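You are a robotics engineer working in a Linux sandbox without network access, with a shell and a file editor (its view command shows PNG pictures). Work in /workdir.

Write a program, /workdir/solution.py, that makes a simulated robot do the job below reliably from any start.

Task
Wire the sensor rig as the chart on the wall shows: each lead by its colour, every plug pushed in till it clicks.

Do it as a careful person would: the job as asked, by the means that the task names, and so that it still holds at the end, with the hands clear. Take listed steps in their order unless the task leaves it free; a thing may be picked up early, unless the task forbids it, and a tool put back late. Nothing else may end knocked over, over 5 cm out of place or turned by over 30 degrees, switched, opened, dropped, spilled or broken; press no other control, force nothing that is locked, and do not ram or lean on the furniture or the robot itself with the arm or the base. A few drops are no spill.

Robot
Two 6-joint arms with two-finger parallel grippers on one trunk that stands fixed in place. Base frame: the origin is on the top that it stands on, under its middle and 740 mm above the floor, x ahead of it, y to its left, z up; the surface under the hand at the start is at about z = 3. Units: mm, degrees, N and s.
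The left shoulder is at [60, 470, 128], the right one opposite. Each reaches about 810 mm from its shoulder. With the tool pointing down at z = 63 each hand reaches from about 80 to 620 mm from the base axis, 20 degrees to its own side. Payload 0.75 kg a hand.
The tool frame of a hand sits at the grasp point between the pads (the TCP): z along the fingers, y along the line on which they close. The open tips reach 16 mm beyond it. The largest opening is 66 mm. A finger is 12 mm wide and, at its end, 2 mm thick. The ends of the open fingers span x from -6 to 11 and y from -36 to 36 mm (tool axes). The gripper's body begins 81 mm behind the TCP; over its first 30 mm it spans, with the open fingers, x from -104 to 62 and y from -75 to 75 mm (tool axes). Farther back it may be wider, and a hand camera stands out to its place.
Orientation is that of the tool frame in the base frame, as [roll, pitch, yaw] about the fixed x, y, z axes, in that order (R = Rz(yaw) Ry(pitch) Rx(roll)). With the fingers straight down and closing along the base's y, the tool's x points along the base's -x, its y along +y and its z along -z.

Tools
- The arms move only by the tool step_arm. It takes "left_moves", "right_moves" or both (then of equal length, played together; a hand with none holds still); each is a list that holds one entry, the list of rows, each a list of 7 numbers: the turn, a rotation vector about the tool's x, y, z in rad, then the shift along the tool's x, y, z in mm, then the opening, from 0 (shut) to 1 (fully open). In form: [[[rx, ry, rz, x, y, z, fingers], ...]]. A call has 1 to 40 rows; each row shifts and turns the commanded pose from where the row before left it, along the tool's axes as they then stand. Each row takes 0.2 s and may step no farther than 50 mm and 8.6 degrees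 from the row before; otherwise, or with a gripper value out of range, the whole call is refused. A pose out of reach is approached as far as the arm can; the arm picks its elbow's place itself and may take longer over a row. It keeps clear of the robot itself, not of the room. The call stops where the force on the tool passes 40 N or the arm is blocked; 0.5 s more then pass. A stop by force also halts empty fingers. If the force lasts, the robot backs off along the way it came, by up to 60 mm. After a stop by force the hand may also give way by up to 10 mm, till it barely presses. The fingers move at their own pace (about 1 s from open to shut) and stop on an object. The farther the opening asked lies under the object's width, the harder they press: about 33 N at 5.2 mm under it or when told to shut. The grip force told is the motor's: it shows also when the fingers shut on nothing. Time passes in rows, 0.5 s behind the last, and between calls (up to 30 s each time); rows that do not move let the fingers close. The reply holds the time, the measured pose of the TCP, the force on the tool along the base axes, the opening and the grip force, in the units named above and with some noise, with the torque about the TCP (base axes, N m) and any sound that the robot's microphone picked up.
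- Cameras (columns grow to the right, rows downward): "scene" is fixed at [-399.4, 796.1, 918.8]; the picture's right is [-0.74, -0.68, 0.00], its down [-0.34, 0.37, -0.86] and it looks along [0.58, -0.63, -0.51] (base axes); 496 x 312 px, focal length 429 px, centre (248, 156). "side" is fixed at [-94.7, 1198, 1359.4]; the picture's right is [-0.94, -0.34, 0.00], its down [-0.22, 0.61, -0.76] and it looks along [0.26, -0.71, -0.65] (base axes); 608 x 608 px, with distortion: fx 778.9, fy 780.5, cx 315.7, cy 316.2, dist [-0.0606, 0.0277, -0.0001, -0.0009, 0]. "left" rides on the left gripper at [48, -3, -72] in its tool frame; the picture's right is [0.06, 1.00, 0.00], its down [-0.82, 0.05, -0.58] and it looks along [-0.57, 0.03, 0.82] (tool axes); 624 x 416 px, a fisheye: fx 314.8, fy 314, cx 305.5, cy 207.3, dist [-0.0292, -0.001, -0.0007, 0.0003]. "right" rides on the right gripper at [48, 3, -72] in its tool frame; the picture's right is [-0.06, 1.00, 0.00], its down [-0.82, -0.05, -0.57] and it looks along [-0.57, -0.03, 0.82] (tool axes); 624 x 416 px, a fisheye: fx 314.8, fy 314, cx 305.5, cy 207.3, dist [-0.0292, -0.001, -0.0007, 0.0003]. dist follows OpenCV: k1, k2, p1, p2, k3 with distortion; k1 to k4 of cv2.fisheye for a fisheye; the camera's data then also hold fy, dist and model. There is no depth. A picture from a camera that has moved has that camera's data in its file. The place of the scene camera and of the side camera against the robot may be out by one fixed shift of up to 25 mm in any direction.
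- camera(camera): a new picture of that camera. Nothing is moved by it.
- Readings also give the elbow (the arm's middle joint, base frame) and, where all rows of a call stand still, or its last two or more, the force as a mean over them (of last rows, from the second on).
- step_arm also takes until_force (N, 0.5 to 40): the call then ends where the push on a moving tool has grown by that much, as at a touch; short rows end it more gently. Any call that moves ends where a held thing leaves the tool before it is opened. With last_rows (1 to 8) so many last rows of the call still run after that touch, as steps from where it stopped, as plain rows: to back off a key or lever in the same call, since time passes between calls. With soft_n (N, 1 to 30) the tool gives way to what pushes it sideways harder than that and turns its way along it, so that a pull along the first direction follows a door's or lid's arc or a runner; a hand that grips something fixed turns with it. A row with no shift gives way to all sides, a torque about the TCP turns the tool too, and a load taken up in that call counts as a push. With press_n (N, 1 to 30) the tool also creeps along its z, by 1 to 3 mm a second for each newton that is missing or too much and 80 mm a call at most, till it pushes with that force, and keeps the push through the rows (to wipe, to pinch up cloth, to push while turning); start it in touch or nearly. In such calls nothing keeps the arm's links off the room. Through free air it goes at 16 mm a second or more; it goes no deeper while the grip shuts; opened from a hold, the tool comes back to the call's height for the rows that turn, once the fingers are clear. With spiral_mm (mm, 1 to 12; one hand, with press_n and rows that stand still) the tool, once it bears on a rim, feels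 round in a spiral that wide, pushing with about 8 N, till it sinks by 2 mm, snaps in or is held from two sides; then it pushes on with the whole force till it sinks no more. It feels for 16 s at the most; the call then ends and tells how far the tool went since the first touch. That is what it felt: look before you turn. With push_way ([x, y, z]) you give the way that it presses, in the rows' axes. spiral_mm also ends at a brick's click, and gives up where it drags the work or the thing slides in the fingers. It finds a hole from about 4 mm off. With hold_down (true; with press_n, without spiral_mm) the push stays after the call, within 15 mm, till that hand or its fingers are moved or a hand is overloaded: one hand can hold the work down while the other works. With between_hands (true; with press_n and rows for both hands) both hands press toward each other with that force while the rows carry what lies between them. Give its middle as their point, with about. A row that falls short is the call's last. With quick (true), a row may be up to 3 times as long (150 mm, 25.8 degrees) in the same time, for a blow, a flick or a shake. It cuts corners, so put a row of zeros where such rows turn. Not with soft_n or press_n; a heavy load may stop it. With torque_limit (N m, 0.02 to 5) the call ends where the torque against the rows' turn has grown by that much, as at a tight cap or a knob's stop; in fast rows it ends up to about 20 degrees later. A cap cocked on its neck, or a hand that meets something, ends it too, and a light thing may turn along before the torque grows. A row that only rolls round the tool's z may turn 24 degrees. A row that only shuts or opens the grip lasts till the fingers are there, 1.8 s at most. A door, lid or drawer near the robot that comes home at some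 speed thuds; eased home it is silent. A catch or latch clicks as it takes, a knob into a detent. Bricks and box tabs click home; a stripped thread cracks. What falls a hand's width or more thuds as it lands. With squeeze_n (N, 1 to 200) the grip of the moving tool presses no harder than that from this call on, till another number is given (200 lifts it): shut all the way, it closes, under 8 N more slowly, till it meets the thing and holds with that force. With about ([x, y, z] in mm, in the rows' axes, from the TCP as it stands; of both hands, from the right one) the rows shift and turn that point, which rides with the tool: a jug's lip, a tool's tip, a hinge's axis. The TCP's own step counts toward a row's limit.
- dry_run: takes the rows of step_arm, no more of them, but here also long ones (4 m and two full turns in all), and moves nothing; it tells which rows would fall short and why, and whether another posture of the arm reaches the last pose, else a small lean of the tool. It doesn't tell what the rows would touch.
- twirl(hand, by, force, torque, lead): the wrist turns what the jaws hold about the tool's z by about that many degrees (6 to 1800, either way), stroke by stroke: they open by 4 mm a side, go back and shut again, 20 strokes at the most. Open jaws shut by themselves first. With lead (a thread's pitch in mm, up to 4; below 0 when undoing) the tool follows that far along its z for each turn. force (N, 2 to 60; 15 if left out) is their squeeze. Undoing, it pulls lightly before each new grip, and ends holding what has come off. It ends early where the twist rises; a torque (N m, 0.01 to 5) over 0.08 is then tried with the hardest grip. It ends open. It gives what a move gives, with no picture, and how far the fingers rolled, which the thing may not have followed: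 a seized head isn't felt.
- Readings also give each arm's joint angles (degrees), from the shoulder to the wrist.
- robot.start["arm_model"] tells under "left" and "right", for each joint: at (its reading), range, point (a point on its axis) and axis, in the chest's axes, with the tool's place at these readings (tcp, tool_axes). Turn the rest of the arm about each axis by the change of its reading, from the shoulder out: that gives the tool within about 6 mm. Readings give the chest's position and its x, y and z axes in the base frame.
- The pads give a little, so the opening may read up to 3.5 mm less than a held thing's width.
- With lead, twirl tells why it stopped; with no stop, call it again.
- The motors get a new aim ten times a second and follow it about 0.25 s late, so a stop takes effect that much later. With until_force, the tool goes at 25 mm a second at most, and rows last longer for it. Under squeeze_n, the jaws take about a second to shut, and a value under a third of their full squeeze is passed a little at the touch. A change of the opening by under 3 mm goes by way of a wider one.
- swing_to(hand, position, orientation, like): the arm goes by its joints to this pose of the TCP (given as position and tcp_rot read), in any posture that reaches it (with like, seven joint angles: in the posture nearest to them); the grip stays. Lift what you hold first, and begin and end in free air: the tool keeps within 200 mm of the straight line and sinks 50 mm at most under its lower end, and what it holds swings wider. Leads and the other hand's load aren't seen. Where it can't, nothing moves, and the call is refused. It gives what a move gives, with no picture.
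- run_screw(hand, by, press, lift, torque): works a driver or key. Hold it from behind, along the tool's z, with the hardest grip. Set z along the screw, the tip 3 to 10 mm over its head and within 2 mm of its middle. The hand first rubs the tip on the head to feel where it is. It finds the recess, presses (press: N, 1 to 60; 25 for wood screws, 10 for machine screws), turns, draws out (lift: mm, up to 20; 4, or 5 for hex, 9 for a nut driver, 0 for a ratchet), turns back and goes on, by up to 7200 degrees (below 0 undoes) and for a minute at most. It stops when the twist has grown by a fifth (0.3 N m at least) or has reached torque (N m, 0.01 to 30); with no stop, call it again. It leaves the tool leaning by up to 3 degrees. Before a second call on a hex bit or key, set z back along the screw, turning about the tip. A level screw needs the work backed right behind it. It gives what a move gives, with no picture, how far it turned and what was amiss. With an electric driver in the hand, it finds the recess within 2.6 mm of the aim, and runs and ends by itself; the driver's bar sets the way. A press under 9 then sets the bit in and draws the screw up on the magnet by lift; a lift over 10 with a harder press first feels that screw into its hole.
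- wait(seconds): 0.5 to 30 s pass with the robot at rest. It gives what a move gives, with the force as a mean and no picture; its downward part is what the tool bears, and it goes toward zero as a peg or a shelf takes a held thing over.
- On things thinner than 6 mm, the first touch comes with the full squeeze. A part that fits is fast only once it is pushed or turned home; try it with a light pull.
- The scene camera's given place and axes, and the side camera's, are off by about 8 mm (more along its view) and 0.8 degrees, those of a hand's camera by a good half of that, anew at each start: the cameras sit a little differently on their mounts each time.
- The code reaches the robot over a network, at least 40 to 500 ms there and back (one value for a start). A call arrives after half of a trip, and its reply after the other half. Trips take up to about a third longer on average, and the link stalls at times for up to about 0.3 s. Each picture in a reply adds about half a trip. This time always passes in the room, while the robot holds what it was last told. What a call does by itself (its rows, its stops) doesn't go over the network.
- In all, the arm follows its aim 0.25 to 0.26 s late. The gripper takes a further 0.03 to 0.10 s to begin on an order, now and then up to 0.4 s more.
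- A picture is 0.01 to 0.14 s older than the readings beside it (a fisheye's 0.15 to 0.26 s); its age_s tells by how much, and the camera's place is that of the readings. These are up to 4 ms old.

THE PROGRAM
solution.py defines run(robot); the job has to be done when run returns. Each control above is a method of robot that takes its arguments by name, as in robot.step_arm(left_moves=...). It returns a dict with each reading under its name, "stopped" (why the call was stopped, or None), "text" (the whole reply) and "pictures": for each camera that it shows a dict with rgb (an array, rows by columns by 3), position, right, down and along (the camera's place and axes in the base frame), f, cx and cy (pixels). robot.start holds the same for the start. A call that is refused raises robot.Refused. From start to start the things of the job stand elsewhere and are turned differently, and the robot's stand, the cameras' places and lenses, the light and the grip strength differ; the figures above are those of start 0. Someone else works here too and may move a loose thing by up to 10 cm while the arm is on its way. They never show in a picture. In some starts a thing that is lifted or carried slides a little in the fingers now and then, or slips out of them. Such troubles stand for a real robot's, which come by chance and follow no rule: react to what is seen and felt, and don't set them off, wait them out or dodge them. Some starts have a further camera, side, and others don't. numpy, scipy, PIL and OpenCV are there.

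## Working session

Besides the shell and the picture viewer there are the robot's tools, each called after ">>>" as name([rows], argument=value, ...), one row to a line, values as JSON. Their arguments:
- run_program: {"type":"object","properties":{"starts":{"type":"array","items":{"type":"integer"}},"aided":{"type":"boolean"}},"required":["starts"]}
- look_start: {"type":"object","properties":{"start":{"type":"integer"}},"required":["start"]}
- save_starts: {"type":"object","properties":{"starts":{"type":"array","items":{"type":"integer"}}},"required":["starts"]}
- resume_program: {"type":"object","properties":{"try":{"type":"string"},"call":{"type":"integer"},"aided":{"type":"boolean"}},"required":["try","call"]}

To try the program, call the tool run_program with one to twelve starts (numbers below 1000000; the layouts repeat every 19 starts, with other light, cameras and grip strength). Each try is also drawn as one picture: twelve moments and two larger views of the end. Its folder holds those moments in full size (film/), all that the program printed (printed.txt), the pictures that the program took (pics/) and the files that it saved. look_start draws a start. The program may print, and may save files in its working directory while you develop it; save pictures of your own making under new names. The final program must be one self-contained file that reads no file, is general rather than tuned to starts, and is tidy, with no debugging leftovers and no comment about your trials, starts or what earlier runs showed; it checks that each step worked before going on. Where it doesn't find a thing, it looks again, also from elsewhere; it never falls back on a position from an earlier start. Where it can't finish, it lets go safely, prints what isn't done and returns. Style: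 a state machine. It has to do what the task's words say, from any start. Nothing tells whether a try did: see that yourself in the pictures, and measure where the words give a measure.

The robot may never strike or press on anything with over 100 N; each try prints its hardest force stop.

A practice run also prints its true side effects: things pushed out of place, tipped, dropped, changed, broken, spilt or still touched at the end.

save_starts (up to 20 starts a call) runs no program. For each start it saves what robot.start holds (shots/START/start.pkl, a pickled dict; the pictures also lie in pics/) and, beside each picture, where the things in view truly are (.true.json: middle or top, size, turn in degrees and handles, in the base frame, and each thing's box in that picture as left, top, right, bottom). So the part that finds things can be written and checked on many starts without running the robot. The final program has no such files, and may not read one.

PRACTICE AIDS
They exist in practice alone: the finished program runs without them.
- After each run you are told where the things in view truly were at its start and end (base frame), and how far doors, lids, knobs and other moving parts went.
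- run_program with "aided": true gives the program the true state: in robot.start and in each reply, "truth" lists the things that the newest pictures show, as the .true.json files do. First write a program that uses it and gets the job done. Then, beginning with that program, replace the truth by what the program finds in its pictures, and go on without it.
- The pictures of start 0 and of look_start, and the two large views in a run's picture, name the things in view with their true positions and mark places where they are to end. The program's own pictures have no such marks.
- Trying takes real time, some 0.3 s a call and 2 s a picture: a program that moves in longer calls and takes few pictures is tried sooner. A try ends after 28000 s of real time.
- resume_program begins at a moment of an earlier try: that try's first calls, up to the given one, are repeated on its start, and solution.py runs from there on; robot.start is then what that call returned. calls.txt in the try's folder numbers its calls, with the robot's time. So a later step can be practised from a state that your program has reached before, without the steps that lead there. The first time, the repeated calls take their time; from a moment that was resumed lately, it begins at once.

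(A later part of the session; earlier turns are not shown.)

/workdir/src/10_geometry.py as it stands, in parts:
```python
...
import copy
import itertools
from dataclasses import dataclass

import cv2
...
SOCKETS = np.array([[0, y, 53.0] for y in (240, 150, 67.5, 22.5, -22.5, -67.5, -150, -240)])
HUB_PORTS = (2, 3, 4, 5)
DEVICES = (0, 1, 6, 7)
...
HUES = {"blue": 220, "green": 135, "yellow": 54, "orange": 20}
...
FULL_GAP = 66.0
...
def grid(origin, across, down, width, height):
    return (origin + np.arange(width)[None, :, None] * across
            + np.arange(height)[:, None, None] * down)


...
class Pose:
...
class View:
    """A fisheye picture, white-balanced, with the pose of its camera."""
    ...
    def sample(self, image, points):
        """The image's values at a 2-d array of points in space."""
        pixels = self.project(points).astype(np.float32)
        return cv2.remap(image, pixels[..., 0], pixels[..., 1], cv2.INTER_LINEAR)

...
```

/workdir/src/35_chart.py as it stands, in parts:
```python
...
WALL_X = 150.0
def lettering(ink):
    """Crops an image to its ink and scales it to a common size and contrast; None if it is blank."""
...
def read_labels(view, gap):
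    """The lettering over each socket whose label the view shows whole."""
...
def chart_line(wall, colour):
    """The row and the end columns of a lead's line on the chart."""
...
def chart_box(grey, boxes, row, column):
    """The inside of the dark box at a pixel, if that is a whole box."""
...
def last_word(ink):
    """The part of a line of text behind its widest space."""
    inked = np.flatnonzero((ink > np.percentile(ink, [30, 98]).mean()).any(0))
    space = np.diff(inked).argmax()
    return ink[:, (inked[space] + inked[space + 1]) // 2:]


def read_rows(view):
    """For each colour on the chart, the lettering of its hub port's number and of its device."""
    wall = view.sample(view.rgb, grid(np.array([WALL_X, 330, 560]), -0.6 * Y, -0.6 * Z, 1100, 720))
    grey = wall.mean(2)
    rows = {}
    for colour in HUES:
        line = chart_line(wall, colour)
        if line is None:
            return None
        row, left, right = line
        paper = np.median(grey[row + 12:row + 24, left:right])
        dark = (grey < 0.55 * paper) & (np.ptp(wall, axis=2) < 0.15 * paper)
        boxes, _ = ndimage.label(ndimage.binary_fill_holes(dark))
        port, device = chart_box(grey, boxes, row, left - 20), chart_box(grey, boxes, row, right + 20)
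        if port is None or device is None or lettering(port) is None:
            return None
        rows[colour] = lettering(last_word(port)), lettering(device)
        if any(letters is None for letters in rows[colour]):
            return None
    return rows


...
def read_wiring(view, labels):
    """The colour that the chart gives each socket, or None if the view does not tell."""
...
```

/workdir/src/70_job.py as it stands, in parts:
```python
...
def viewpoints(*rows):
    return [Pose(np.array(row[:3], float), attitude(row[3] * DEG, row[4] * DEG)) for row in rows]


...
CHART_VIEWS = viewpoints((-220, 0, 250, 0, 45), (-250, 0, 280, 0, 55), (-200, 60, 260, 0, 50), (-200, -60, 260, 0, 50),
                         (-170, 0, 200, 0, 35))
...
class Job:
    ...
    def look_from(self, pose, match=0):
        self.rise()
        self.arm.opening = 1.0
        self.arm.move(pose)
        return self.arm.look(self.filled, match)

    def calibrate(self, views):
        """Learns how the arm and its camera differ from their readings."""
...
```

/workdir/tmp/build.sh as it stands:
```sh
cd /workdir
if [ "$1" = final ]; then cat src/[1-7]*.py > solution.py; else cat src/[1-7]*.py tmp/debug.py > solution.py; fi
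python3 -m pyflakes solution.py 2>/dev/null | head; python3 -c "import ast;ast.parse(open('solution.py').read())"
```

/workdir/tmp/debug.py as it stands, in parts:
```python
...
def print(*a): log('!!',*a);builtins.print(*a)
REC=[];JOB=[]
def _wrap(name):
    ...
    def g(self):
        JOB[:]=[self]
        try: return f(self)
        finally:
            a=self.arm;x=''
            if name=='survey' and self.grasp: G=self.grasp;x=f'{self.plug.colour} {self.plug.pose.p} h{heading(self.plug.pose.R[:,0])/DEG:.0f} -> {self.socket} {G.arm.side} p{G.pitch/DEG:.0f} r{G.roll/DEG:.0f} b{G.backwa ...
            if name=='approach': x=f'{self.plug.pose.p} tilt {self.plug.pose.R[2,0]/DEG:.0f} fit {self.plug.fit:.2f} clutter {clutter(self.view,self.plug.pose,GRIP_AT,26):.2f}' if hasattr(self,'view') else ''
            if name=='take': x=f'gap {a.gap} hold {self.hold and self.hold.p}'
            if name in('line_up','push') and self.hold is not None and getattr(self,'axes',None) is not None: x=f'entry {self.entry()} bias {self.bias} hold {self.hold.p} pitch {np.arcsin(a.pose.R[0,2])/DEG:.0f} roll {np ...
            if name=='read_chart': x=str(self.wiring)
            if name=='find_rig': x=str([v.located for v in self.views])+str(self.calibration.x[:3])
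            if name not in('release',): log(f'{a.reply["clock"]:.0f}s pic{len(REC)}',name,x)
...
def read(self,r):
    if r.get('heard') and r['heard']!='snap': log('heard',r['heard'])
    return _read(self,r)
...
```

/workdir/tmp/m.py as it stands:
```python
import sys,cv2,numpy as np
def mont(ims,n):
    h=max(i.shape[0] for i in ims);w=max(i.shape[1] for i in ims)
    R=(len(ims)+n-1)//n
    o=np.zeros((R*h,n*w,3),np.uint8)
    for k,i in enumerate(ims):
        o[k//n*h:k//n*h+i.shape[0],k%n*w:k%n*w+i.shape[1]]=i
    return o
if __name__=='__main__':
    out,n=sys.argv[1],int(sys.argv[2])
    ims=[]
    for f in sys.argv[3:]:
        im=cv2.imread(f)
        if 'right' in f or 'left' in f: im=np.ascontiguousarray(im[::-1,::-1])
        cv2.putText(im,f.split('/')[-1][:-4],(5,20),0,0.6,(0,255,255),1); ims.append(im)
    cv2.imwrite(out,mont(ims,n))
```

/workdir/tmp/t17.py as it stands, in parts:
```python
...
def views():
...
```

```bash
cd /workdir && cat src/70_job.py; cat tmp/t22.py
```

```text
# ---------------------------------------------------------------- the job

def viewpoints(*rows):
    return [Pose(np.array(row[:3], float), attitude(row[3] * DEG, row[4] * DEG)) for row in rows]


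# Poses of the hand as x, y, z, yaw and pitch; those for searching and parking are in the base frame.
SEARCH_VIEWS = viewpoints((290, -200, 240, 0, 38), (250, -120, 260, 0, 42), (290, -300, 240, 0, 38),
                          (340, -200, 220, 0, 30), (280, -20, 260, 10, 38))
PARKING = dict(zip(("right", "left"), viewpoints((300, -420, 260, 0, 0), (300, 360, 260, 0, 0))))
CALIBRATION_VIEWS = {
    "right": viewpoints((-190, 0, 230, 0, 5), (-170, -120, 150, 20, 25), (-90, -20, 100, 0, 32), (-110, 110, 130, 10, 32)),
    "left": viewpoints((-190, 190, 210, -25, 30), (-170, 170, 220, -15, 5), (-110, 250, 130, -20, 30), (-90, 200, 105, 0, 32))}
CHART_VIEWS = viewpoints((-220, 0, 250, 0, 45), (-250, 0, 280, 0, 55), (-200, 60, 260, 0, 50), (-200, -60, 260, 0, 50),
                         (-170, 0, 200, 0, 35))
OVERVIEWS = viewpoints((-215, 0, 215, 0, 8), (-190, 170, 180, 10, 15), (-190, -170, 190, -10, 10), (-280, 0, 240, 0, -12),
                       (-120, 90, 150, 0, 20), (-120, -90, 150, 0, 20))
INSPECTION_VIEWS = viewpoints((-130, 120, 150, 0, 32), (-130, -120, 150, 0, 30), (-130, 0, 150, 0, 32),
                              (-120, 190, 150, 15, 30), (-120, -200, 150, 0, 25))
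SOCKET_NAMES = ("the far left device", "the near left device", "hub port 1", "hub port 2", "hub port 3", "hub port 4",
                "the near right device", "the far right device")
MOST_SETBACKS = 40


class Job:
    """Each state is a method that returns the next one; a Setback leads to the state recover."""

    def __init__(self, robot):
        self.calibration = Calibration(robot.start)
        self.arms = [Arm(robot, side, self.calibration) for side in ("right", "left")]
        self.views = []
        self.wiring = {}
        self.filled = set()
        self.proud = {}
        self.failures = []
        self.setbacks = 0
        self.plug = self.socket = self.grasp = self.hold = self.overview = None
        self.misses = 0

    def run(self):
        state = self.find_rig
        while state:
            try:
                state = state()
            except Setback as setback:
                print(f"{state.__name__}: {setback}")
                self.setbacks += 1
                if state == self.give_up:
                    break
                if state == self.recover:
                    self.hold = None
                state = self.recover if self.setbacks < MOST_SETBACKS else self.give_up
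        left_open = [name for socket, name in enumerate(SOCKET_NAMES) if socket not in self.filled]
        print("Not plugged in: " + ", ".join(left_open) if left_open else "The rig is wired as the chart shows.")

    # ---- helpers

    def rise(self):
        pose = self.arm.pose
        if pose.p[2] < 130:
            self.arm.move(pose.shifted((140 - pose.p[2]) * Z - 15 * X))

    def park(self, arm):
        arm.opening = 1.0
        arm.move(self.calibration.base @ PARKING[arm.side])

    def take_turn(self, arm):
        if arm is not self.arm:
            self.rise()
            self.park(self.arm)
            self.arm = arm

    def look_from(self, pose, match=0):
        self.rise()
        self.arm.opening = 1.0
        self.arm.move(pose)
        return self.arm.look(self.filled, match)

    def calibrate(self, views):
        """Learns how the arm and its camera differ from their readings."""
        arm = self.arm
        for pose in CALIBRATION_VIEWS[arm.side]:
            views.append(self.look_from(pose, match=0 if self.filled else 3))
            if not arm.calibrated and len(views) >= 3:
                mount = measure_mount(views, self.calibration.mounts[arm.side], arm.gap)
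                if mount:
                    self.calibration.add_mount(arm.side, *mount)
                    arm.calibrated = True
        arm.calibrated &= sum(view.located for view in views) >= 3
        if not arm.calibrated:
            raise Setback(f"the {arm.side} arm could not be calibrated")

    def measure_hold(self):
        """Finds the plug in the fingers; gives how far the picture puts its nose from the readings."""
        arm = self.arm
        view = arm.look(self.filled)
        plug = find_held(view, self.plug.colour, self.hold) if arm.holding else None
        if plug is None:
            raise Setback("the plug does not show in the fingers")
        self.hold = view.tool.inverse() @ plug.pose
        return plug.point(NOSE_REACH) - self.nose()

    def nose(self):
        return (self.arm.pose @ self.hold).apply(NOSE_REACH * X)

    def draw_clear(self):
        """Draws the held plug back from the rig and lifts it."""
        pose, nose = self.arm.pose, self.nose()
        back = pose.shifted(-max(0, nose[0] + 52) * X)
        if nose[2] < 30:
            back = back.shifted(10 * Z)
        self.arm.move(back, back.shifted(max(0, CARRY_Z - (back @ self.hold).p[2]) * Z), stride=15)

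    def lower(self, tool):
        self.arm.move(tool.shifted(26 * Z), stride=8)
        for height, gain in ((20, 1), (14, 0.6), (8, 0.5), (3.5, 0.5), (0, 0.5)):
            self.arm.edge(tool.shifted(height * Z), gain)

    # ---- states

    def find_rig(self):
        right, left = self.arms
        self.calibration.assume_rig(*RIG_GUESS)
        if self.calibration.base.inverse().apply(left.pose.p)[1] < 300:
            self.park(left)
        for pose in SEARCH_VIEWS:
            self.views = [self.look_from(self.calibration.base @ pose, match=6)]
            if self.views[0].located:
                self.calibrate(self.views)
                return self.read_chart
        raise Setback("the rig was not found")

    def read_chart(self):
        labels = {socket: [] for socket in range(len(SOCKETS))}
        for pose in CHART_VIEWS:
            self.views.append(self.look_from(pose))
            for view in self.views:
                for socket, letters in read_labels(view, FULL_GAP).items() if view.located else ():
                    labels[socket].append(letters)
            self.wiring = read_wiring(self.views[-1], labels)
            self.views = []
            if self.wiring:
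                return self.survey
        raise Setback("the chart could not be read")

    def survey(self):
        """Looks over the loose plugs and chooses the next one, its socket and its grasp."""
        self.take_turn(self.arms[0])
        open_sockets = [socket for socket in self.wiring if socket not in self.filled]
        for pose in OVERVIEWS if open_sockets else ():
            self.overview = view = self.look_from(pose)
            plugs = find_plugs(view, {self.wiring[socket] for socket in open_sockets}, self.filled)
            tasks = [(plug, socket) for plug in plugs for socket in open_sockets if self.wiring[socket] == plug.colour]

            def cost(task):
                mates = [socket for socket in open_sockets if self.wiring[socket] == task[0].colour]
                return task_cost(view, *task, plugs, mates) + 4 * self.attempts(task[0])

            for plug, socket in sorted(tasks, key=cost):
                if self.choose(plug, socket):
                    return self.approach
        return self.inspect

    def attempts(self, plug):
        return sum(colour == plug.colour and np.linalg.norm(place - plug.pose.p) < 30 for colour, place in self.failures)

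    def choose(self, plug, socket):
        self.plug, self.socket, self.hold, self.misses = plug, socket, None, 0
        self.grasp = plan_grasp(self.arms, plug, socket, self.filled)
        return self.grasp is not None

    def approach(self):
        """Hovers over the plug and makes sure that it still lies there."""
        self.take_turn(self.grasp.arm)
        if not self.arm.calibrated:
            self.calibrate([])
        tool = grasp_pose(self.plug.pose, self.grasp.hold())
        self.arm.opening = GRASP_GAP / FULL_GAP
        self.arm.move(tool.shifted(100 * Z), tool.shifted(42 * Z))
        self.view = self.arm.look(self.filled)
        plug = fit_plug(self.view, self.plug.colour, self.plug.pose, (15, 15, 3, 0.08, 0.5))
        if plug.fit < 0.55 or plug.blur > 0.5 or np.linalg.norm(plug.pose.p - self.plug.pose.p) > 12:
            self.failures.append((self.plug.colour, self.plug.pose.p))
            raise Setback("the plug is not where it was seen")
        self.plug = plug
        return self.take

    def take(self):
        arm, plug = self.arm, self.plug
        ways = [(along, gap) for gap in (GRASP_GAP, 22) for along in (GRIP_AT, GRIP_AT + 5, GRIP_AT - 3)]
        ways.sort(key=lambda way: round(20 * clutter(self.view, plug.pose, *way)))
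        attempts = self.attempts(plug)
        along, gap = ways[attempts // 2 % len(ways)]
        self.failures.append((plug.colour, plug.pose.p))
        arm.opening = gap / FULL_GAP
        self.lower(grasp_pose(plug.pose, self.grasp.hold(along=along, depth=(6, 3)[attempts % 2])))
        arm.set_gap(0)
        if not 11.5 < arm.gap < 16:
            raise Setback(f"the fingers closed to {arm.gap} mm, which is not a plug's width")
        self.hold = levelled(arm.pose.inverse() @ plug.pose)
        self.draw_clear()
        self.measure_hold()
        return self.line_up

    def line_up(self):
        """Brings the plug's nose to the mouth of the socket."""
        arm = self.arm
        _, self.axes = plan_insertion(arm, self.hold, self.socket, self.filled)
        if self.axes is None or self.misses >= 3:
            return self.lay_down
        self.bias = np.zeros(3)
        over = self.goal(58)
        arm.move(over.shifted((CARRY_Z - SOCKETS[self.socket, 2]) * Z), self.goal(45))
        arm.move(self.goal(30), stride=5)
        arm.edge(self.goal(26), 1)
        arm.edge(self.goal(21))
        before = self.nose()
        self.bias = self.measure_hold()
        if np.linalg.norm(self.nose() - before) > 3:
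            self.misses += 1
            self.draw_clear()
            return self.line_up
        for distance in (16, 12, 8, 5, 3):
            arm.edge(self.goal(distance))
        for distance in (2.5, 2, 1.5):
            if np.linalg.norm(self.entry()[1:]) > 1:
                arm.edge(self.goal(distance))
        return self.push

    def goal(self, distance):
        return (plug_at_socket(self.socket, distance, self.axes) @ self.hold.inverse()).shifted(-self.bias)

    def entry(self):
        """Where the nose is from the socket's mouth."""
        return self.nose() + self.bias - SOCKETS[self.socket]

    def push(self):
        """Pushes harder and harder along the socket's axis till the plug clicks."""
        arm = self.arm
        arm.clicked = False
        arm.edge(self.goal(0))
        arm.edge(self.goal(-2.5), 0.3)
        for force in np.arange(3, 34, 2.5):
            depth = self.entry()[0]
            if arm.clicked or arm.force[0] < -33 or force > 8 and depth < 1.5:
                break
            arm.lean(force * X, 0.4 * arm.pose.step_to(self.goal(-depth)))
        arm.relax()
        if arm.clicked:
            return self.release
        print(f"push: no click with the nose {self.entry()[0]:.0f} mm in")
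        self.misses += 1
        self.draw_clear()
        self.measure_hold()
        return self.line_up

    def release(self):
        self.filled.add(self.socket)
        self.hold = None
        self.arm.set_gap(GRASP_GAP)
        self.arm.move(self.arm.pose.shifted(45 * self.axes[:, 2] - 10 * X), stride=20)
        return self.survey

    def lay_down(self):
        """Lays the held plug on the mat, to take it anew."""
        tool = plan_lay_down(self.arm, self.hold, self.socket, self.filled, self.overview)
        if tool is None:
            raise Setback("there is no place to lay the plug down")
        self.arm.move(tool.shifted((CARRY_Z - LYING_Z) * Z))
        self.lower(tool)
        self.hold = None
        self.setbacks += 1
        self.arm.set_gap(GRASP_GAP)
        return self.survey if self.setbacks < MOST_SETBACKS else self.give_up

    def inspect(self):
        """Checks in close pictures that every socket has its plug, and all the way in."""
        found = {}
        for pose in INSPECTION_VIEWS:
            view = self.look_from(pose)
            for socket, colour in self.wiring.items():
                if socket not in found and abs(SOCKETS[socket, 1] - pose.p[1]) < 135:
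                    plug = find_in_socket(view, colour, socket)
                    if plug:
                        found[socket] = plug
            if len(found) == len(self.wiring):
                break
        self.filled = {socket for socket in self.filled & set(found) if found[socket].pose.p[0] > -SEATED_RIM - 3}
        if len(self.filled) == len(self.wiring):
            return self.finish
        for socket in set(found) - self.filled:
            if self.choose(found[socket], socket):
                return self.approach
        raise Setback("a plug is missing")

    def recover(self):
        """Gets the hand free, keeping a plug that it holds well."""
        arm = self.arm
        arm.relax()
        if arm.holding and self.hold is not None:
            self.misses += 1
            self.draw_clear()
            return self.line_up if self.misses < 5 else self.let_go
        return self.let_go

    def let_go(self):
        arm = self.arm
        if arm.holding and self.hold is not None:
            height = (arm.pose @ self.hold).p[2] - LYING_Z
            self.hold = None
            arm.move(arm.pose.shifted(-(height - 4) * Z), stride=12)
        if arm.opening == 0:
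            arm.set_gap(GRASP_GAP)
        self.rise()
        return self.survey if self.wiring else self.find_rig

    def finish(self):
        self.rise()
        self.park(self.arm)

    def give_up(self):
        self.arm.relax()
        self.let_go()
        self.finish()


def run(robot):
    Job(robot).run()
import glob,pickle,time
for f in sorted(glob.glob('src/[1-7]*.py')): exec(open(f).read())
np.set_printoptions(precision=2,suppress=True,linewidth=170)
R=pickle.load(open('runs/011_start0/rec.pkl','rb'));S=pickle.load(open(f'shots/0/start.pkl','rb'))
V=[]
for r in R[:5]:
    v=View(r['pic']);v.pose=Pose(*r['pose']);V.append(v)
class Rb: start=S
J=Job(Rb);cal=J.calibration;cal.assume_rig(528,-200)
labels={s:[] for s in range(8)}
for v in V:
    v.tool=v.pose@cal.mount('right').inverse()
    for s,l in read_labels(v,66).items(): labels[s].append(l)
print({s:len(l) for s,l in labels.items()});t=time.time();print(read_wiring(V[0],labels),time.time()-t)
rows=read_rows(V[0])
for words,sockets in zip(zip(*rows.values()),(HUB_PORTS,DEVICES)): print(np.array([[max(w@l for l in labels[s]) for s in sockets] for w in words]))
for x in (478,528):
    cal.assume_rig(x,-200);r,l=J.arms;r.calibrated=True
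    print([[round(r.strain(p),1) for p in L] for L in ([cal.base@p for p in SEARCH_VIEWS],CALIBRATION_VIEWS['right'],CHART_VIEWS,OVERVIEWS,INSPECTION_VIEWS)],[round(l.strain(p),1) for p in CALIBRATION_VIEWS['left']])
    for s in range(8):
        c,A=plan_insertion(r,make_hold(PITCH),s,());print(s,round(c,1),A is not None and round(np.arcsin(A[2,1])/DEG),end=' | ')
    print()
import json
for st in range(19):
    S=pickle.load(open(f'shots/{st}/start.pkl','rb'));x=528 if st in(0,17,18) else 478;cal.assume_rig(x,-200);T={}
    for f in glob.glob(f'shots/{st}/pics/*.true.json'):
        d=json.load(open(f))
        for t in (d if isinstance(d,list) else d['things']):
            if t['name'].endswith('plug'): T[tuple(t['centre'])]=t
    out=[];t0=time.time()
    for t in T.values():
        d=np.array([np.cos((t['yaw']+90)*DEG),np.sin((t['yaw']+90)*DEG),0]);P=np.array(t['centre'])-[x,-200,0]+5.5*d;P[2]=10.5
        c=t['name'].split()[0];g=plan_grasp(J.arms,Plug(c,Pose(P,axes_along(d))),dict(blue=1,yellow=0,green=7,orange=6)[c],())
        out.append(f'{c[0]}:{g.arm.side[0]}{g.pitch/DEG:.0f}/{g.roll/DEG:.0f}/{g.cost:.0f}' if g else 'NONE')
    print(st,' '.join(sorted(out)),round(time.time()-t0,1))
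```

```bash
cd /workdir && sed -i 's/max(w@l for l in labels\[s\])/max([w@l for l in labels[s]],default=0)/' tmp/t22.py && python3 tmp/t22.py; ls runs/011_start0/pics | head -8; python3 tmp/m.py tmp/a.png 3 $(ls runs/011_start0/pics/*right.png | head -6)
```

```text
{0: 1, 1: 0, 2: 4, 3: 5, 4: 5, 5: 5, 6: 1, 7: 1}
None 0.5556759834289551
[[0.97 0.59 0.55 0.19]
 [0.42 0.59 0.94 0.41]
 [0.51 0.94 0.7  0.17]
 [0.08 0.15 0.34 0.96]]
[[ 0.18  0.    0.29 -0.07]
 [-0.05  0.   -0.04  0.94]
 [ 0.93  0.    0.12 -0.1 ]
 [ 0.08  0.    0.91 -0.03]]
[[0.0, 0.0, 0.0, 0.0, 0.0], [0.0, 0.0, 0.0, 0.0], [0.0, 0.0, 0.0, 0.0, 0.0], [0.0, 0.0, 0.0, 0.0, 0.0, 0.0], [0.0, 0.0, 0.0, 0.0, 0.0]] [0.0, inf, 0.0, 0.0]
0 1.0 7 | 1 0.0 0 | 2 0.0 0 | 3 0.0 0 | 4 0.0 0 | 5 0.0 0 | 6 0.0 0 | 7 0.0 0 | 
[[0.0, 0.0, 0.0, 0.0, 0.0], [0.0, 0.0, 0.0, 0.0], [0.0, 0.0, 0.0, 0.0, 0.0], [0.0, 0.0, 0.0, 0.0, 0.0, 0.0], [0.0, 0.0, 0.0, 0.0, 0.0]] [0.0, inf, 0.0, np.float64(0.1)]
0 1.8 14 | 1 0.0 0 | 2 0.0 0 | 3 0.0 0 | 4 0.0 0 | 5 0.0 0 | 6 0.0 0 | 7 0.0 0 | 
0 b:r32/0/0 b:r32/7/3 g:r32/0/0 g:r32/0/0 o:r32/0/0 o:r32/0/0 y:r32/0/2 y:r32/0/2 1.1
1 b:r32/0/0 b:r32/0/0 g:r32/0/0 g:r32/0/0 o:r27/0/1 o:r32/0/0 y:r32/0/1 y:r32/0/1 0.2
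2 b:r32/0/0 b:r32/0/0 g:r32/0/0 g:r32/0/0 o:r27/0/1 o:r32/0/0 y:r32/0/1 y:r32/0/1 0.2
3 b:r32/0/0 b:r32/0/1 g:r27/0/1 g:r32/0/1 o:r32/0/0 o:r32/0/0 y:r32/0/1 y:r32/0/1 0.1
4 b:r32/0/0 b:r32/0/0 g:r32/0/0 g:r32/0/0 o:r32/0/0 o:r32/0/0 y:r32/0/1 y:r32/0/1 0.1
5 b:r32/0/0 b:r32/0/0 g:r32/0/0 g:r32/0/0 o:r32/0/0 o:r32/0/0 y:r32/0/1 y:r32/0/1 0.2
6 b:r32/0/0 b:r32/0/0 g:r32/0/0 g:r32/0/0 o:r32/0/0 o:r32/0/1 y:r32/0/1 y:r32/0/1 0.2
7 b:r32/0/0 b:r32/0/1 g:r27/0/1 g:r32/0/0 o:r32/0/0 o:r32/0/0 y:r32/0/1 y:r32/0/1 0.2
8 b:r32/0/0 b:r32/0/0 g:r27/0/1 g:r32/0/0 o:r32/0/0 o:r32/0/0 y:r32/0/1 y:r32/0/1 0.2
9 b:r32/0/0 b:r32/0/0 g:r32/0/0 g:r32/0/0 o:r32/0/0 o:r32/0/0 y:r32/0/1 y:r32/0/1 0.1
10 b:r32/0/0 b:r32/0/0 g:r32/0/0 g:r32/0/0 o:r32/0/0 o:r32/0/0 y:r32/0/1 y:r32/0/1 0.2
11 b:r32/0/0 b:r32/0/0 g:r32/0/0 g:r32/0/0 o:r32/0/0 o:r32/0/0 y:r27/0/2 y:r32/0/1 0.3
12 b:r27/7/3 b:r32/0/0 g:r32/0/0 g:r32/0/0 o:r32/0/0 o:r32/0/0 y:r32/0/1 y:r32/0/1 0.3
13 b:r32/0/0 b:r32/0/0 g:r32/0/0 g:r32/0/0 o:r27/0/1 o:r32/0/0 y:r32/0/1 y:r32/0/1 0.2
14 b:r32/0/0 b:r32/0/1 g:r32/0/0 g:r32/0/0 o:r32/0/0 o:r32/0/0 y:r32/0/1 y:r32/0/1 0.1
15 b:r32/0/0 b:r32/0/0 g:r32/0/0 g:r32/0/0 o:r32/0/0 o:r32/0/0 y:r32/0/1 y:r32/0/1 0.2
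16 b:r32/0/0 b:r32/0/0 g:r32/0/0 g:r32/0/0 o:r32/0/0 o:r32/0/0 y:r32/0/1 y:r32/0/1 0.2
17 b:r32/0/0 b:r32/0/0 g:r32/0/0 g:r32/0/0 o:r32/0/0 o:r32/0/0 y:r32/0/2 y:r32/0/2 1.1
18 b:r32/0/0 b:r32/0/0 g:r32/0/0 g:r32/0/0 o:r32/0/0 o:r32/0/0 y:r32/0/2 y:r32/0/2 1.1
000_left.json
000_left.png
000_right.json
000_right.png
000_scene.json
000_scene.png
000_side.json
000_side.png
```

View /workdir/tmp/a.png

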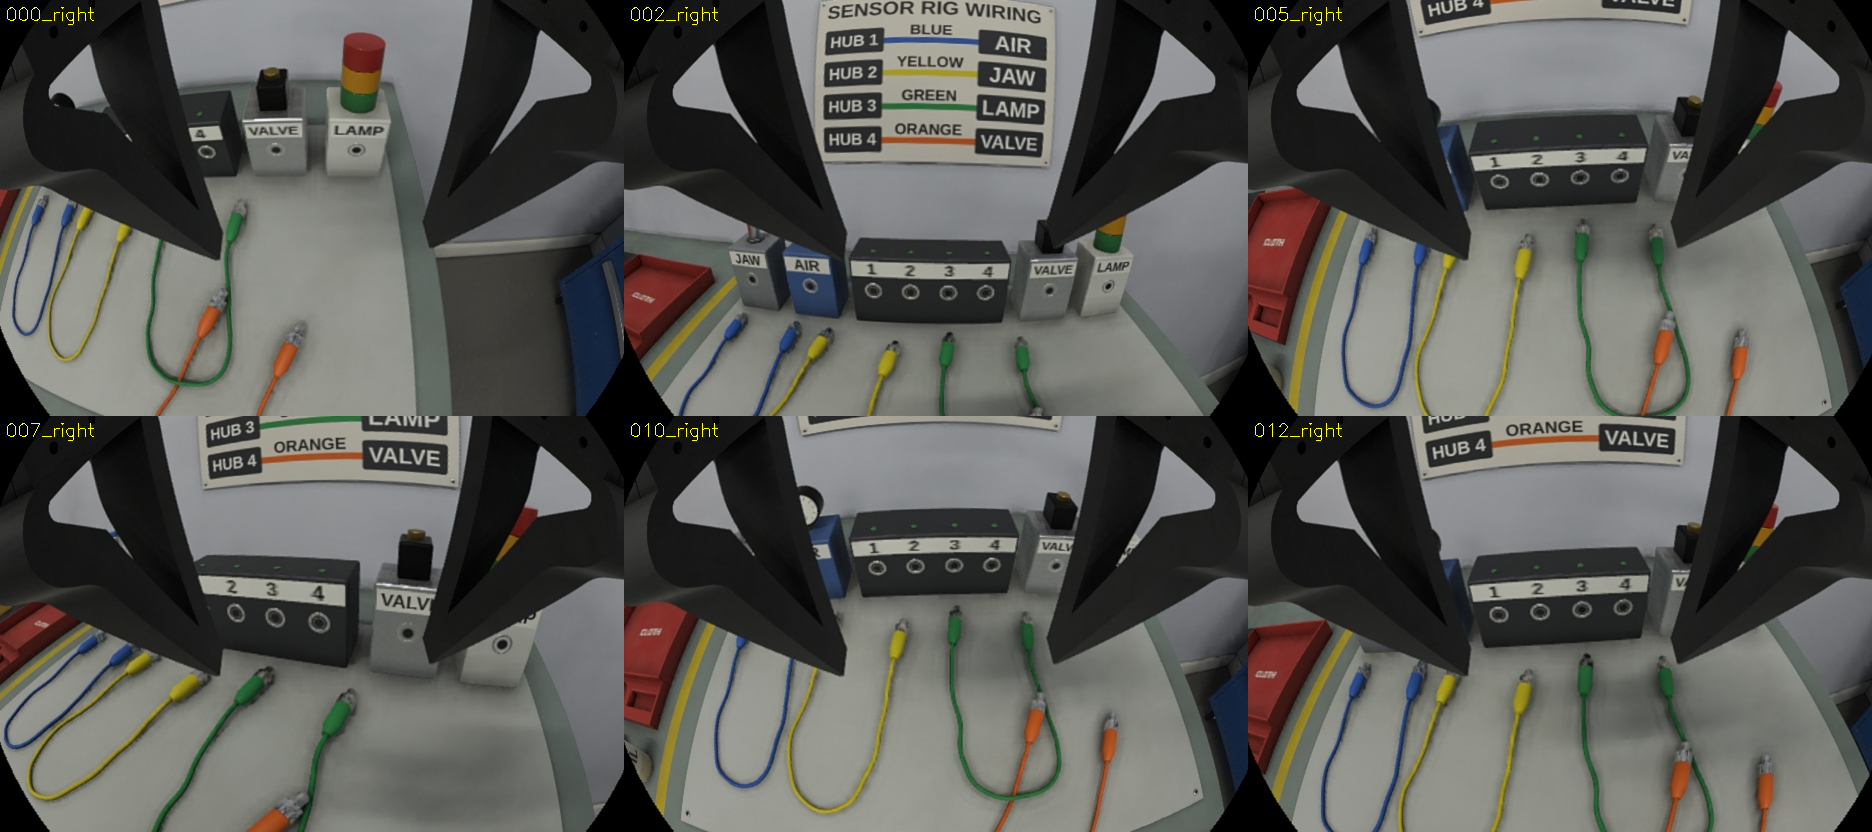

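```bash
cd /workdir && python3 - <<'E'
import re
p='src/70_job.py';s=open(p).read()
s=s.replace("(-170, 170, 220, -15, 5)","(-190, 220, 190, -20, 12)")
s=s.replace("""        self.views = []
        self.wiring = {}
        self.filled = set()
        self.proud = {}
        self.failures = []
        self.setbacks = 0
        self.plug = self.socket = self.grasp = self.hold = self.overview = None
        self.misses = 0
""","""        self.labels = {socket: [] for socket in range(len(SOCKETS))}
        self.wiring = {}
        self.filled = set()
        self.failures = []
        self.setbacks = self.misses = 0
        self.overview = self.view = None
        self.plug = self.socket = self.grasp = self.hold = self.axes = None
        self.bias = np.zeros(3)
""")
s=s.replace("""            self.views = [self.look_from(self.calibration.base @ pose, match=6)]
            if self.views[0].located:
                self.calibrate(self.views)
""","""            view = self.look_from(self.calibration.base @ pose, match=6)
            if view.located:
                self.calibrate([view])
""")
s=s.replace("""        labels = {socket: [] for socket in range(len(SOCKETS))}
        for pose in CHART_VIEWS:
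            self.views.append(self.look_from(pose))
            for view in self.views:
                for socket, letters in read_labels(view, FULL_GAP).items() if view.located else ():
                    labels[socket].append(letters)
            self.wiring = read_wiring(self.views[-1], labels)
            self.views = []
            if self.wiring:
""","""        for pose in CHART_VIEWS:
            view = self.look_from(pose)
            if view.located:
                for socket, letters in read_labels(view, self.arm.gap).items():
                    self.labels[socket].append(letters)
            self.wiring = read_wiring(view, self.labels) or {}
            if self.wiring:
""")
open(p,'w').write(s)
p='tmp/debug.py';s=open(p).read()
s=s.replace("x=str([v.located for v in self.views])+str(self.calibration.x[:3])","x=str([r['located'] for r in REC])+str(self.calibration.x[:3])").replace("if hasattr(self,'view') else ''","if self.view else ''")
open(p,'w').write(s)
E
bash tmp/build.sh
```

```text
(no output)
```

>>> run_program(starts=[0])

```text
start 0: the program ran to its end; ended at 1346 s after 880 calls; force stops 0; side effects: none; picture: runs/012_start0/film.png
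truly, at the start (base frame, mm): yellow lead middle [345.0, -97.0, 6.0]; yellow plug middle [469.0, -75.0, 11.0], turned -100.0 degrees; yellow plug middle [456.0, -158.0, 11.0], turned -100.0 degrees; blue lead middle [354.0, 9.0, 6.0]; blue plug middle [474.0, 51.0, 11.0], turned -90.0 degrees; blue plug middle [474.0, -33.0, 11.0], turned -90.0 degrees; orange lead middle [226.0, -284.0, 6.0]; orange plug middle [353.0, -292.0, 11.0], turned -113.0 degrees; orange plug middle [320.0, -369.0, 11.0], turned -113.0 degrees; green lead middle [349.0, -261.0, 7.0]; green plug middle [473.0, -221.0, 11.0], turned -98.0 degrees; green plug middle [461.0, -305.0, 11.0], turned -98.0 degrees; black loupe middle [260.0, 410.0, 20.0], turned -90.0 degrees; red caddy middle [450.0, 290.0, 15.0], turned -90.0 degrees; orange oilstone middle [250.0, 338.0, 13.0], turned 0.0 degrees; marking blue tin middle [260.0, 255.0, 16.0], turned -90.0 degrees
truly, at the end (base frame, mm): yellow lead middle [345.0, -97.0, 6.0]; yellow plug middle [469.0, -75.0, 11.0], turned -100.0 degrees; yellow plug middle [456.0, -158.0, 11.0], turned -100.0 degrees; blue lead middle [354.0, 9.0, 6.0]; blue plug middle [474.0, 51.0, 11.0], turned -90.0 degrees; blue plug middle [474.0, -33.0, 11.0], turned -90.0 degrees; orange lead middle [226.0, -284.0, 6.0]; orange plug middle [353.0, -292.0, 11.0], turned -113.0 degrees; orange plug middle [320.0, -369.0, 11.0], turned -113.0 degrees; green lead middle [349.0, -261.0, 7.0]; green plug middle [473.0, -221.0, 11.0], turned -98.0 degrees; green plug middle [461.0, -305.0, 11.0], turned -98.0 degrees; black loupe middle [260.0, 410.0, 20.0], turned -90.0 degrees; red caddy middle [450.0, 290.0, 15.0], turned -90.0 degrees; orange oilstone middle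 [250.0, 338.0, 13.0], turned 0.0 degrees; marking blue tin middle [260.0, 255.0, 16.0], turned -90.0 degrees
read_chart: the chart could not be read
read_chart: the chart could not be read
read_chart: the chart could not be read
read_chart: the chart could not be read
read_chart: the chart could not be read
read_chart: the chart could not be read
read_chart: the chart could not be read
read_chart: the chart could not be read
read_chart: the chart could not be read
read_chart: the chart could not be read
read_chart: the chart could not be read
read_chart: the chart could not be read
read_chart: the chart could not be read
read_chart: the chart could not be read
read_chart: the chart could not be read
read_chart: the chart could not be read
read_chart: the chart could not be read
read_chart: the chart could not be read
read_chart: the chart could not be read
read_chart: the chart could not be read
read_chart: the chart could not be read
read_chart: the chart could not be read
read_chart: the chart could not be read
read_chart: the chart could not be read
read_chart: the chart could not be read
read_chart: the chart could not be read
read_chart: the chart could not be read
read_chart: the chart could not be read
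read_chart: the chart could not be read
read_chart: the chart could not be read
read_chart: the chart could not be read
read_chart: the chart could not be read
read_chart: the chart could not be read
read_chart: the chart could not be read
read_chart: the chart could not be read
read_chart: the chart could not be read
read_chart: the chart could not be read
read_chart: the chart could not be read
read_chart: the chart could not be read
read_chart: the chart could not be read
Not plugged in: the far left device, the near left device, hub port 1, hub port 2, hub port 3, hub port 4, the near right device, the far right device
```

```bash
cd /workdir && head -8 runs/012_start0/log.txt; python3 tmp/m.py tmp/a.png 3 $(ls runs/012_start0/pics/*right.png | sed -n 7,12p); cat runs/012_start0/calls.txt | head -30; ls runs/012_start0/pics | wc -l
```

```text
18s pic5 find_rig [True, True, True, True, True][ 522.8 -200.    -0.2]
35s pic10 read_chart {}
!! read_chart: the chart could not be read
35s pic10 recover 
35s pic10 let_go 
53s pic15 find_rig [True, True, True, True, True, True, True, True, True, True, True, True, True, True, True][ 523.2 -199.8   -0.2]
70s pic20 read_chart {}
!! read_chart: the chart could not be read
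1 2.5 s step_arm
2 2.8 s camera
3 6.1 s step_arm
4 6.4 s camera
5 9.5 s step_arm
6 9.8 s camera
7 13.2 s step_arm
8 13.5 s camera
9 16.0 s step_arm
10 18.2 s step_arm
11 18.6 s camera
12 20.8 s step_arm
13 23.3 s step_arm
14 23.6 s camera
15 26.1 s step_arm
16 26.6 s camera
17 29.4 s step_arm
18 29.6 s camera
19 32.6 s step_arm
20 32.9 s camera
21 35.4 s step_arm
22 35.7 s camera
23 38.1 s step_arm
24 38.4 s camera
25 41.7 s step_arm
26 42.1 s camera
27 45.1 s step_arm
28 45.5 s camera
29 48.3 s step_arm
30 48.5 s camera
808
```

View /workdir/tmp/a.png

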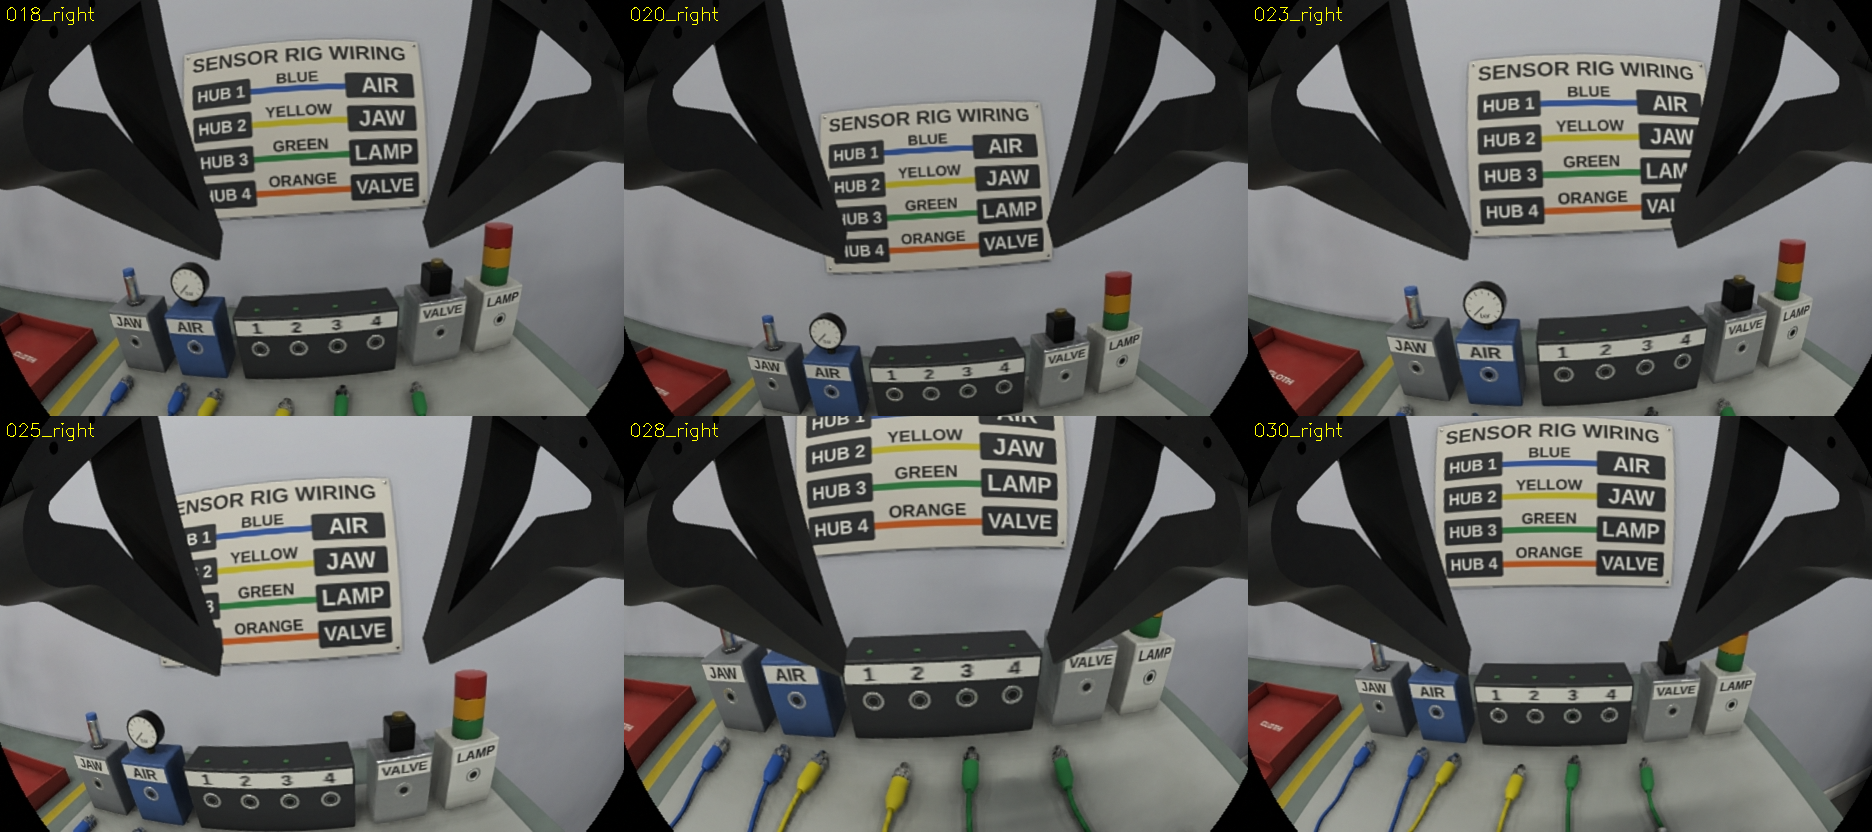

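```bash
cd /workdir && python3 - <<'E'
p='src/35_chart.py';s=open(p).read()
a=s.index('def read_rows(view):')
s=s[:a]+'''def read_words(view):
    """The lettering that a view shows at the lines' ends, by colour and by the kind of socket named."""
    wall = view.sample(view.rgb, grid(np.array([WALL_X, 330, 560]), -0.6 * Y, -0.6 * Z, 1100, 720))
    grey = wall.mean(2)
    words = {}
    for colour in HUES:
        line = chart_line(wall, colour)
        if line is None:
            continue
        row, left, right = line
        paper = np.median(grey[row + 12:row + 24, left:right])
        dark = (grey < 0.55 * paper) & (np.ptp(wall, axis=2) < 0.15 * paper)
        boxes, _ = ndimage.label(ndimage.binary_fill_holes(dark))
        for sockets, column in ((HUB_PORTS, left - 20), (DEVICES, right + 20)):
            box = chart_box(grey, boxes, row, column)
            if box is not None and lettering(box) is not None:
                words[colour, sockets] = lettering(last_word(box) if sockets == HUB_PORTS else box)
    return {end: letters for end, letters in words.items() if letters is not None}


class Chart:
    """Collects the chart's words and the rig's labels from several views, and pairs them."""

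    def __init__(self):
        self.words, self.labels = defaultdict(list), defaultdict(list)

    def add(self, view, gap):
        for end, letters in read_words(view).items():
            self.words[end].append(letters)
        for socket, letters in read_labels(view, gap).items():
            self.labels[socket].append(letters)

    def likeness(self, end, socket):
        return max((word @ label for word in self.words[end] for label in self.labels[socket]), default=0)

    def wiring(self):
        """The colour that the chart gives each socket; empty while that is in doubt."""
        wiring, rows = {}, np.arange(len(HUES))
        for sockets in (HUB_PORTS, DEVICES):
            table = np.array([[self.likeness((colour, sockets), socket) for socket in sockets] for colour in HUES])
            second, best = sorted(itertools.permutations(rows), key=lambda order: table[rows, order].sum())[-2:]
            if table[rows, best].min() < 0.55 or table[rows, best].sum() < table[rows, second].sum() + 0.2:
                return {}
            wiring.update(zip((sockets[i] for i in best), HUES))
        return wiring


'''
open(p,'w').write(s)
p='src/10_geometry.py';s=open(p).read()
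s=s.replace("import itertools\n","import itertools\nfrom collections import defaultdict\n")
open(p,'w').write(s)
p='src/70_job.py';s=open(p).read()
s=s.replace("        self.labels = {socket: [] for socket in range(len(SOCKETS))}\n","")
s=s.replace("""        for pose in CHART_VIEWS:
            view = self.look_from(pose)
            if view.located:
                for socket, letters in read_labels(view, self.arm.gap).items():
                    self.labels[socket].append(letters)
            self.wiring = read_wiring(view, self.labels) or {}
""","""        chart = Chart()
        for pose in CHART_VIEWS:
            view = self.look_from(pose)
            if view.located:
                chart.add(view, self.arm.gap)
            self.wiring = chart.wiring()
""")
a=s.index('CHART_VIEWS =');b=s.index('OVERVIEWS =')
s=s[:a]+'''CHART_VIEWS = viewpoints((-235, 20, 245, 0, 43), (-200, -40, 260, 0, 48), (-200, 70, 260, 0, 48), (-270, 20, 270, 0, 45),
                         (-170, 0, 200, 0, 38))
'''+s[b:]
s=s.replace("MOST_SETBACKS = 40","MOST_SETBACKS = 12")
open(p,'w').write(s)
E
cat > tmp/t23.py <<'E'
import glob,pickle,time,sys,json
for f in sorted(glob.glob('src/[1-7]*.py')): exec(open(f).read())
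from PIL import Image
np.set_printoptions(precision=2,suppress=True,linewidth=170)
def load(run):
    R=pickle.load(open(f'{run}/rec.pkl','rb'))
    files=sorted(f for f in glob.glob(f'{run}/pics/*.png') if not f.split('/')[-1].startswith('000_'))
    return R,files
def view_of(R,files,i):
    r=R[i];pic=dict(r['pic']);pic['rgb']=np.array(Image.open(files[i]).convert('RGB'))
    v=View(pic);v.pose=Pose(*r['pose']);v.tool=Pose(*r['tool']);v.located=r['located'];return v
if __name__=='__main__':
    R,files=load(sys.argv[1]);print(len(R),len(files))
    c=Chart()
    for i in range(5,10):
        v=view_of(R,files,i);c.add(v,66);print(i,len(read_words(v)),list(read_labels(v,66)),c.wiring())
    for sockets in (HUB_PORTS, DEVICES): print(np.array([[c.likeness((colour, sockets), socket) for socket in sockets] for colour in HUES]))
E
python3 tmp/t23.py runs/012_start0; rm -rf runs/012_start0/pics/[1-9]*; bash tmp/build.sh
```

```text
400 400
5 6 [0, 1, 2, 3, 4, 5, 6, 7] {}
6 5 [0, 1, 2, 3, 4, 5, 6, 7] {}
7 4 [0, 1, 2, 3, 4, 5, 6, 7] {2: 'blue', 4: 'green', 3: 'yellow', 5: 'orange', 1: 'blue', 7: 'green', 0: 'yellow', 6: 'orange'}
8 4 [0, 1, 2, 3, 4, 5, 6, 7] {2: 'blue', 4: 'green', 3: 'yellow', 5: 'orange', 1: 'blue', 7: 'green', 0: 'yellow', 6: 'orange'}
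9 5 [0, 2, 3, 4, 5, 7] {2: 'blue', 4: 'green', 3: 'yellow', 5: 'orange', 1: 'blue', 7: 'green', 0: 'yellow', 6: 'orange'}
[[0.96 0.67 0.63 0.41]
 [0.37 0.56 0.94 0.31]
 [0.55 0.93 0.71 0.26]
 [0.02 0.07 0.36 0.95]]
[[ 0.19  0.98  0.27  0.01]
 [-0.01 -0.04 -0.01  0.96]
 [ 0.96  0.18  0.16 -0.04]
 [ 0.13  0.2   0.95  0.02]]
```

>>> run_program(starts=[0])

```text
start 0: the program ran to its end; ended at 667 s after 441 calls; force stops 0; side effects: none; picture: runs/013_start0/film.png
truly, at the start (base frame, mm): yellow lead middle [345.0, -97.0, 6.0]; yellow plug middle [469.0, -75.0, 11.0], turned -100.0 degrees; yellow plug middle [456.0, -158.0, 11.0], turned -100.0 degrees; blue lead middle [354.0, 9.0, 6.0]; blue plug middle [474.0, 51.0, 11.0], turned -90.0 degrees; blue plug middle [474.0, -33.0, 11.0], turned -90.0 degrees; orange lead middle [226.0, -284.0, 6.0]; orange plug middle [353.0, -292.0, 11.0], turned -113.0 degrees; orange plug middle [320.0, -369.0, 11.0], turned -113.0 degrees; green lead middle [349.0, -261.0, 7.0]; green plug middle [473.0, -221.0, 11.0], turned -98.0 degrees; green plug middle [461.0, -305.0, 11.0], turned -98.0 degrees; black loupe middle [260.0, 410.0, 20.0], turned -90.0 degrees; red caddy middle [450.0, 290.0, 15.0], turned -90.0 degrees; orange oilstone middle [250.0, 338.0, 13.0], turned 0.0 degrees; marking blue tin middle [260.0, 255.0, 16.0], turned -90.0 degrees
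truly, at the end (base frame, mm): yellow lead middle [443.0, -65.0, 46.0]; yellow plug middle [509.0, 39.0, 53.0], turned -88.0 degrees; yellow plug middle [510.0, -177.0, 53.0], turned -92.0 degrees; blue lead middle [399.0, -64.0, 27.0]; blue plug middle [511.0, -132.0, 52.0], turned -93.0 degrees; blue plug middle [482.0, -55.0, 13.0], turned -79.0 degrees; orange lead middle [394.0, -309.0, 35.0]; orange plug middle [511.0, -268.0, 54.0], turned -89.0 degrees; orange plug middle [511.0, -350.0, 54.0], turned -91.0 degrees; green lead middle [422.0, -333.0, 44.0]; green plug middle [510.0, -222.0, 53.0], turned -91.0 degrees; green plug middle [510.0, -440.0, 54.0], turned -91.0 degrees; black loupe middle [260.0, 410.0, 20.0], turned -90.0 degrees; red caddy middle [450.0, 290.0, 15.0], turned -90.0 degrees; orange oilstone middle [250.0, 338.0, 13.0], turned 0.0 degrees; marking blue tin middle [260.0, 255.0, 16.0], turned -90.0 degrees
take: the plug does not show in the fingers
line_up: the plug does not show in the fingers
line_up: the plug does not show in the fingers
inspect: a plug is missing
line_up: the plug does not show in the fingers
line_up: the plug does not show in the fingers
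line_up: the plug does not show in the fingers
take: the plug does not show in the fingers
line_up: the plug does not show in the fingers
line_up: the plug does not show in the fingers
Not plugged in: the near left device
```

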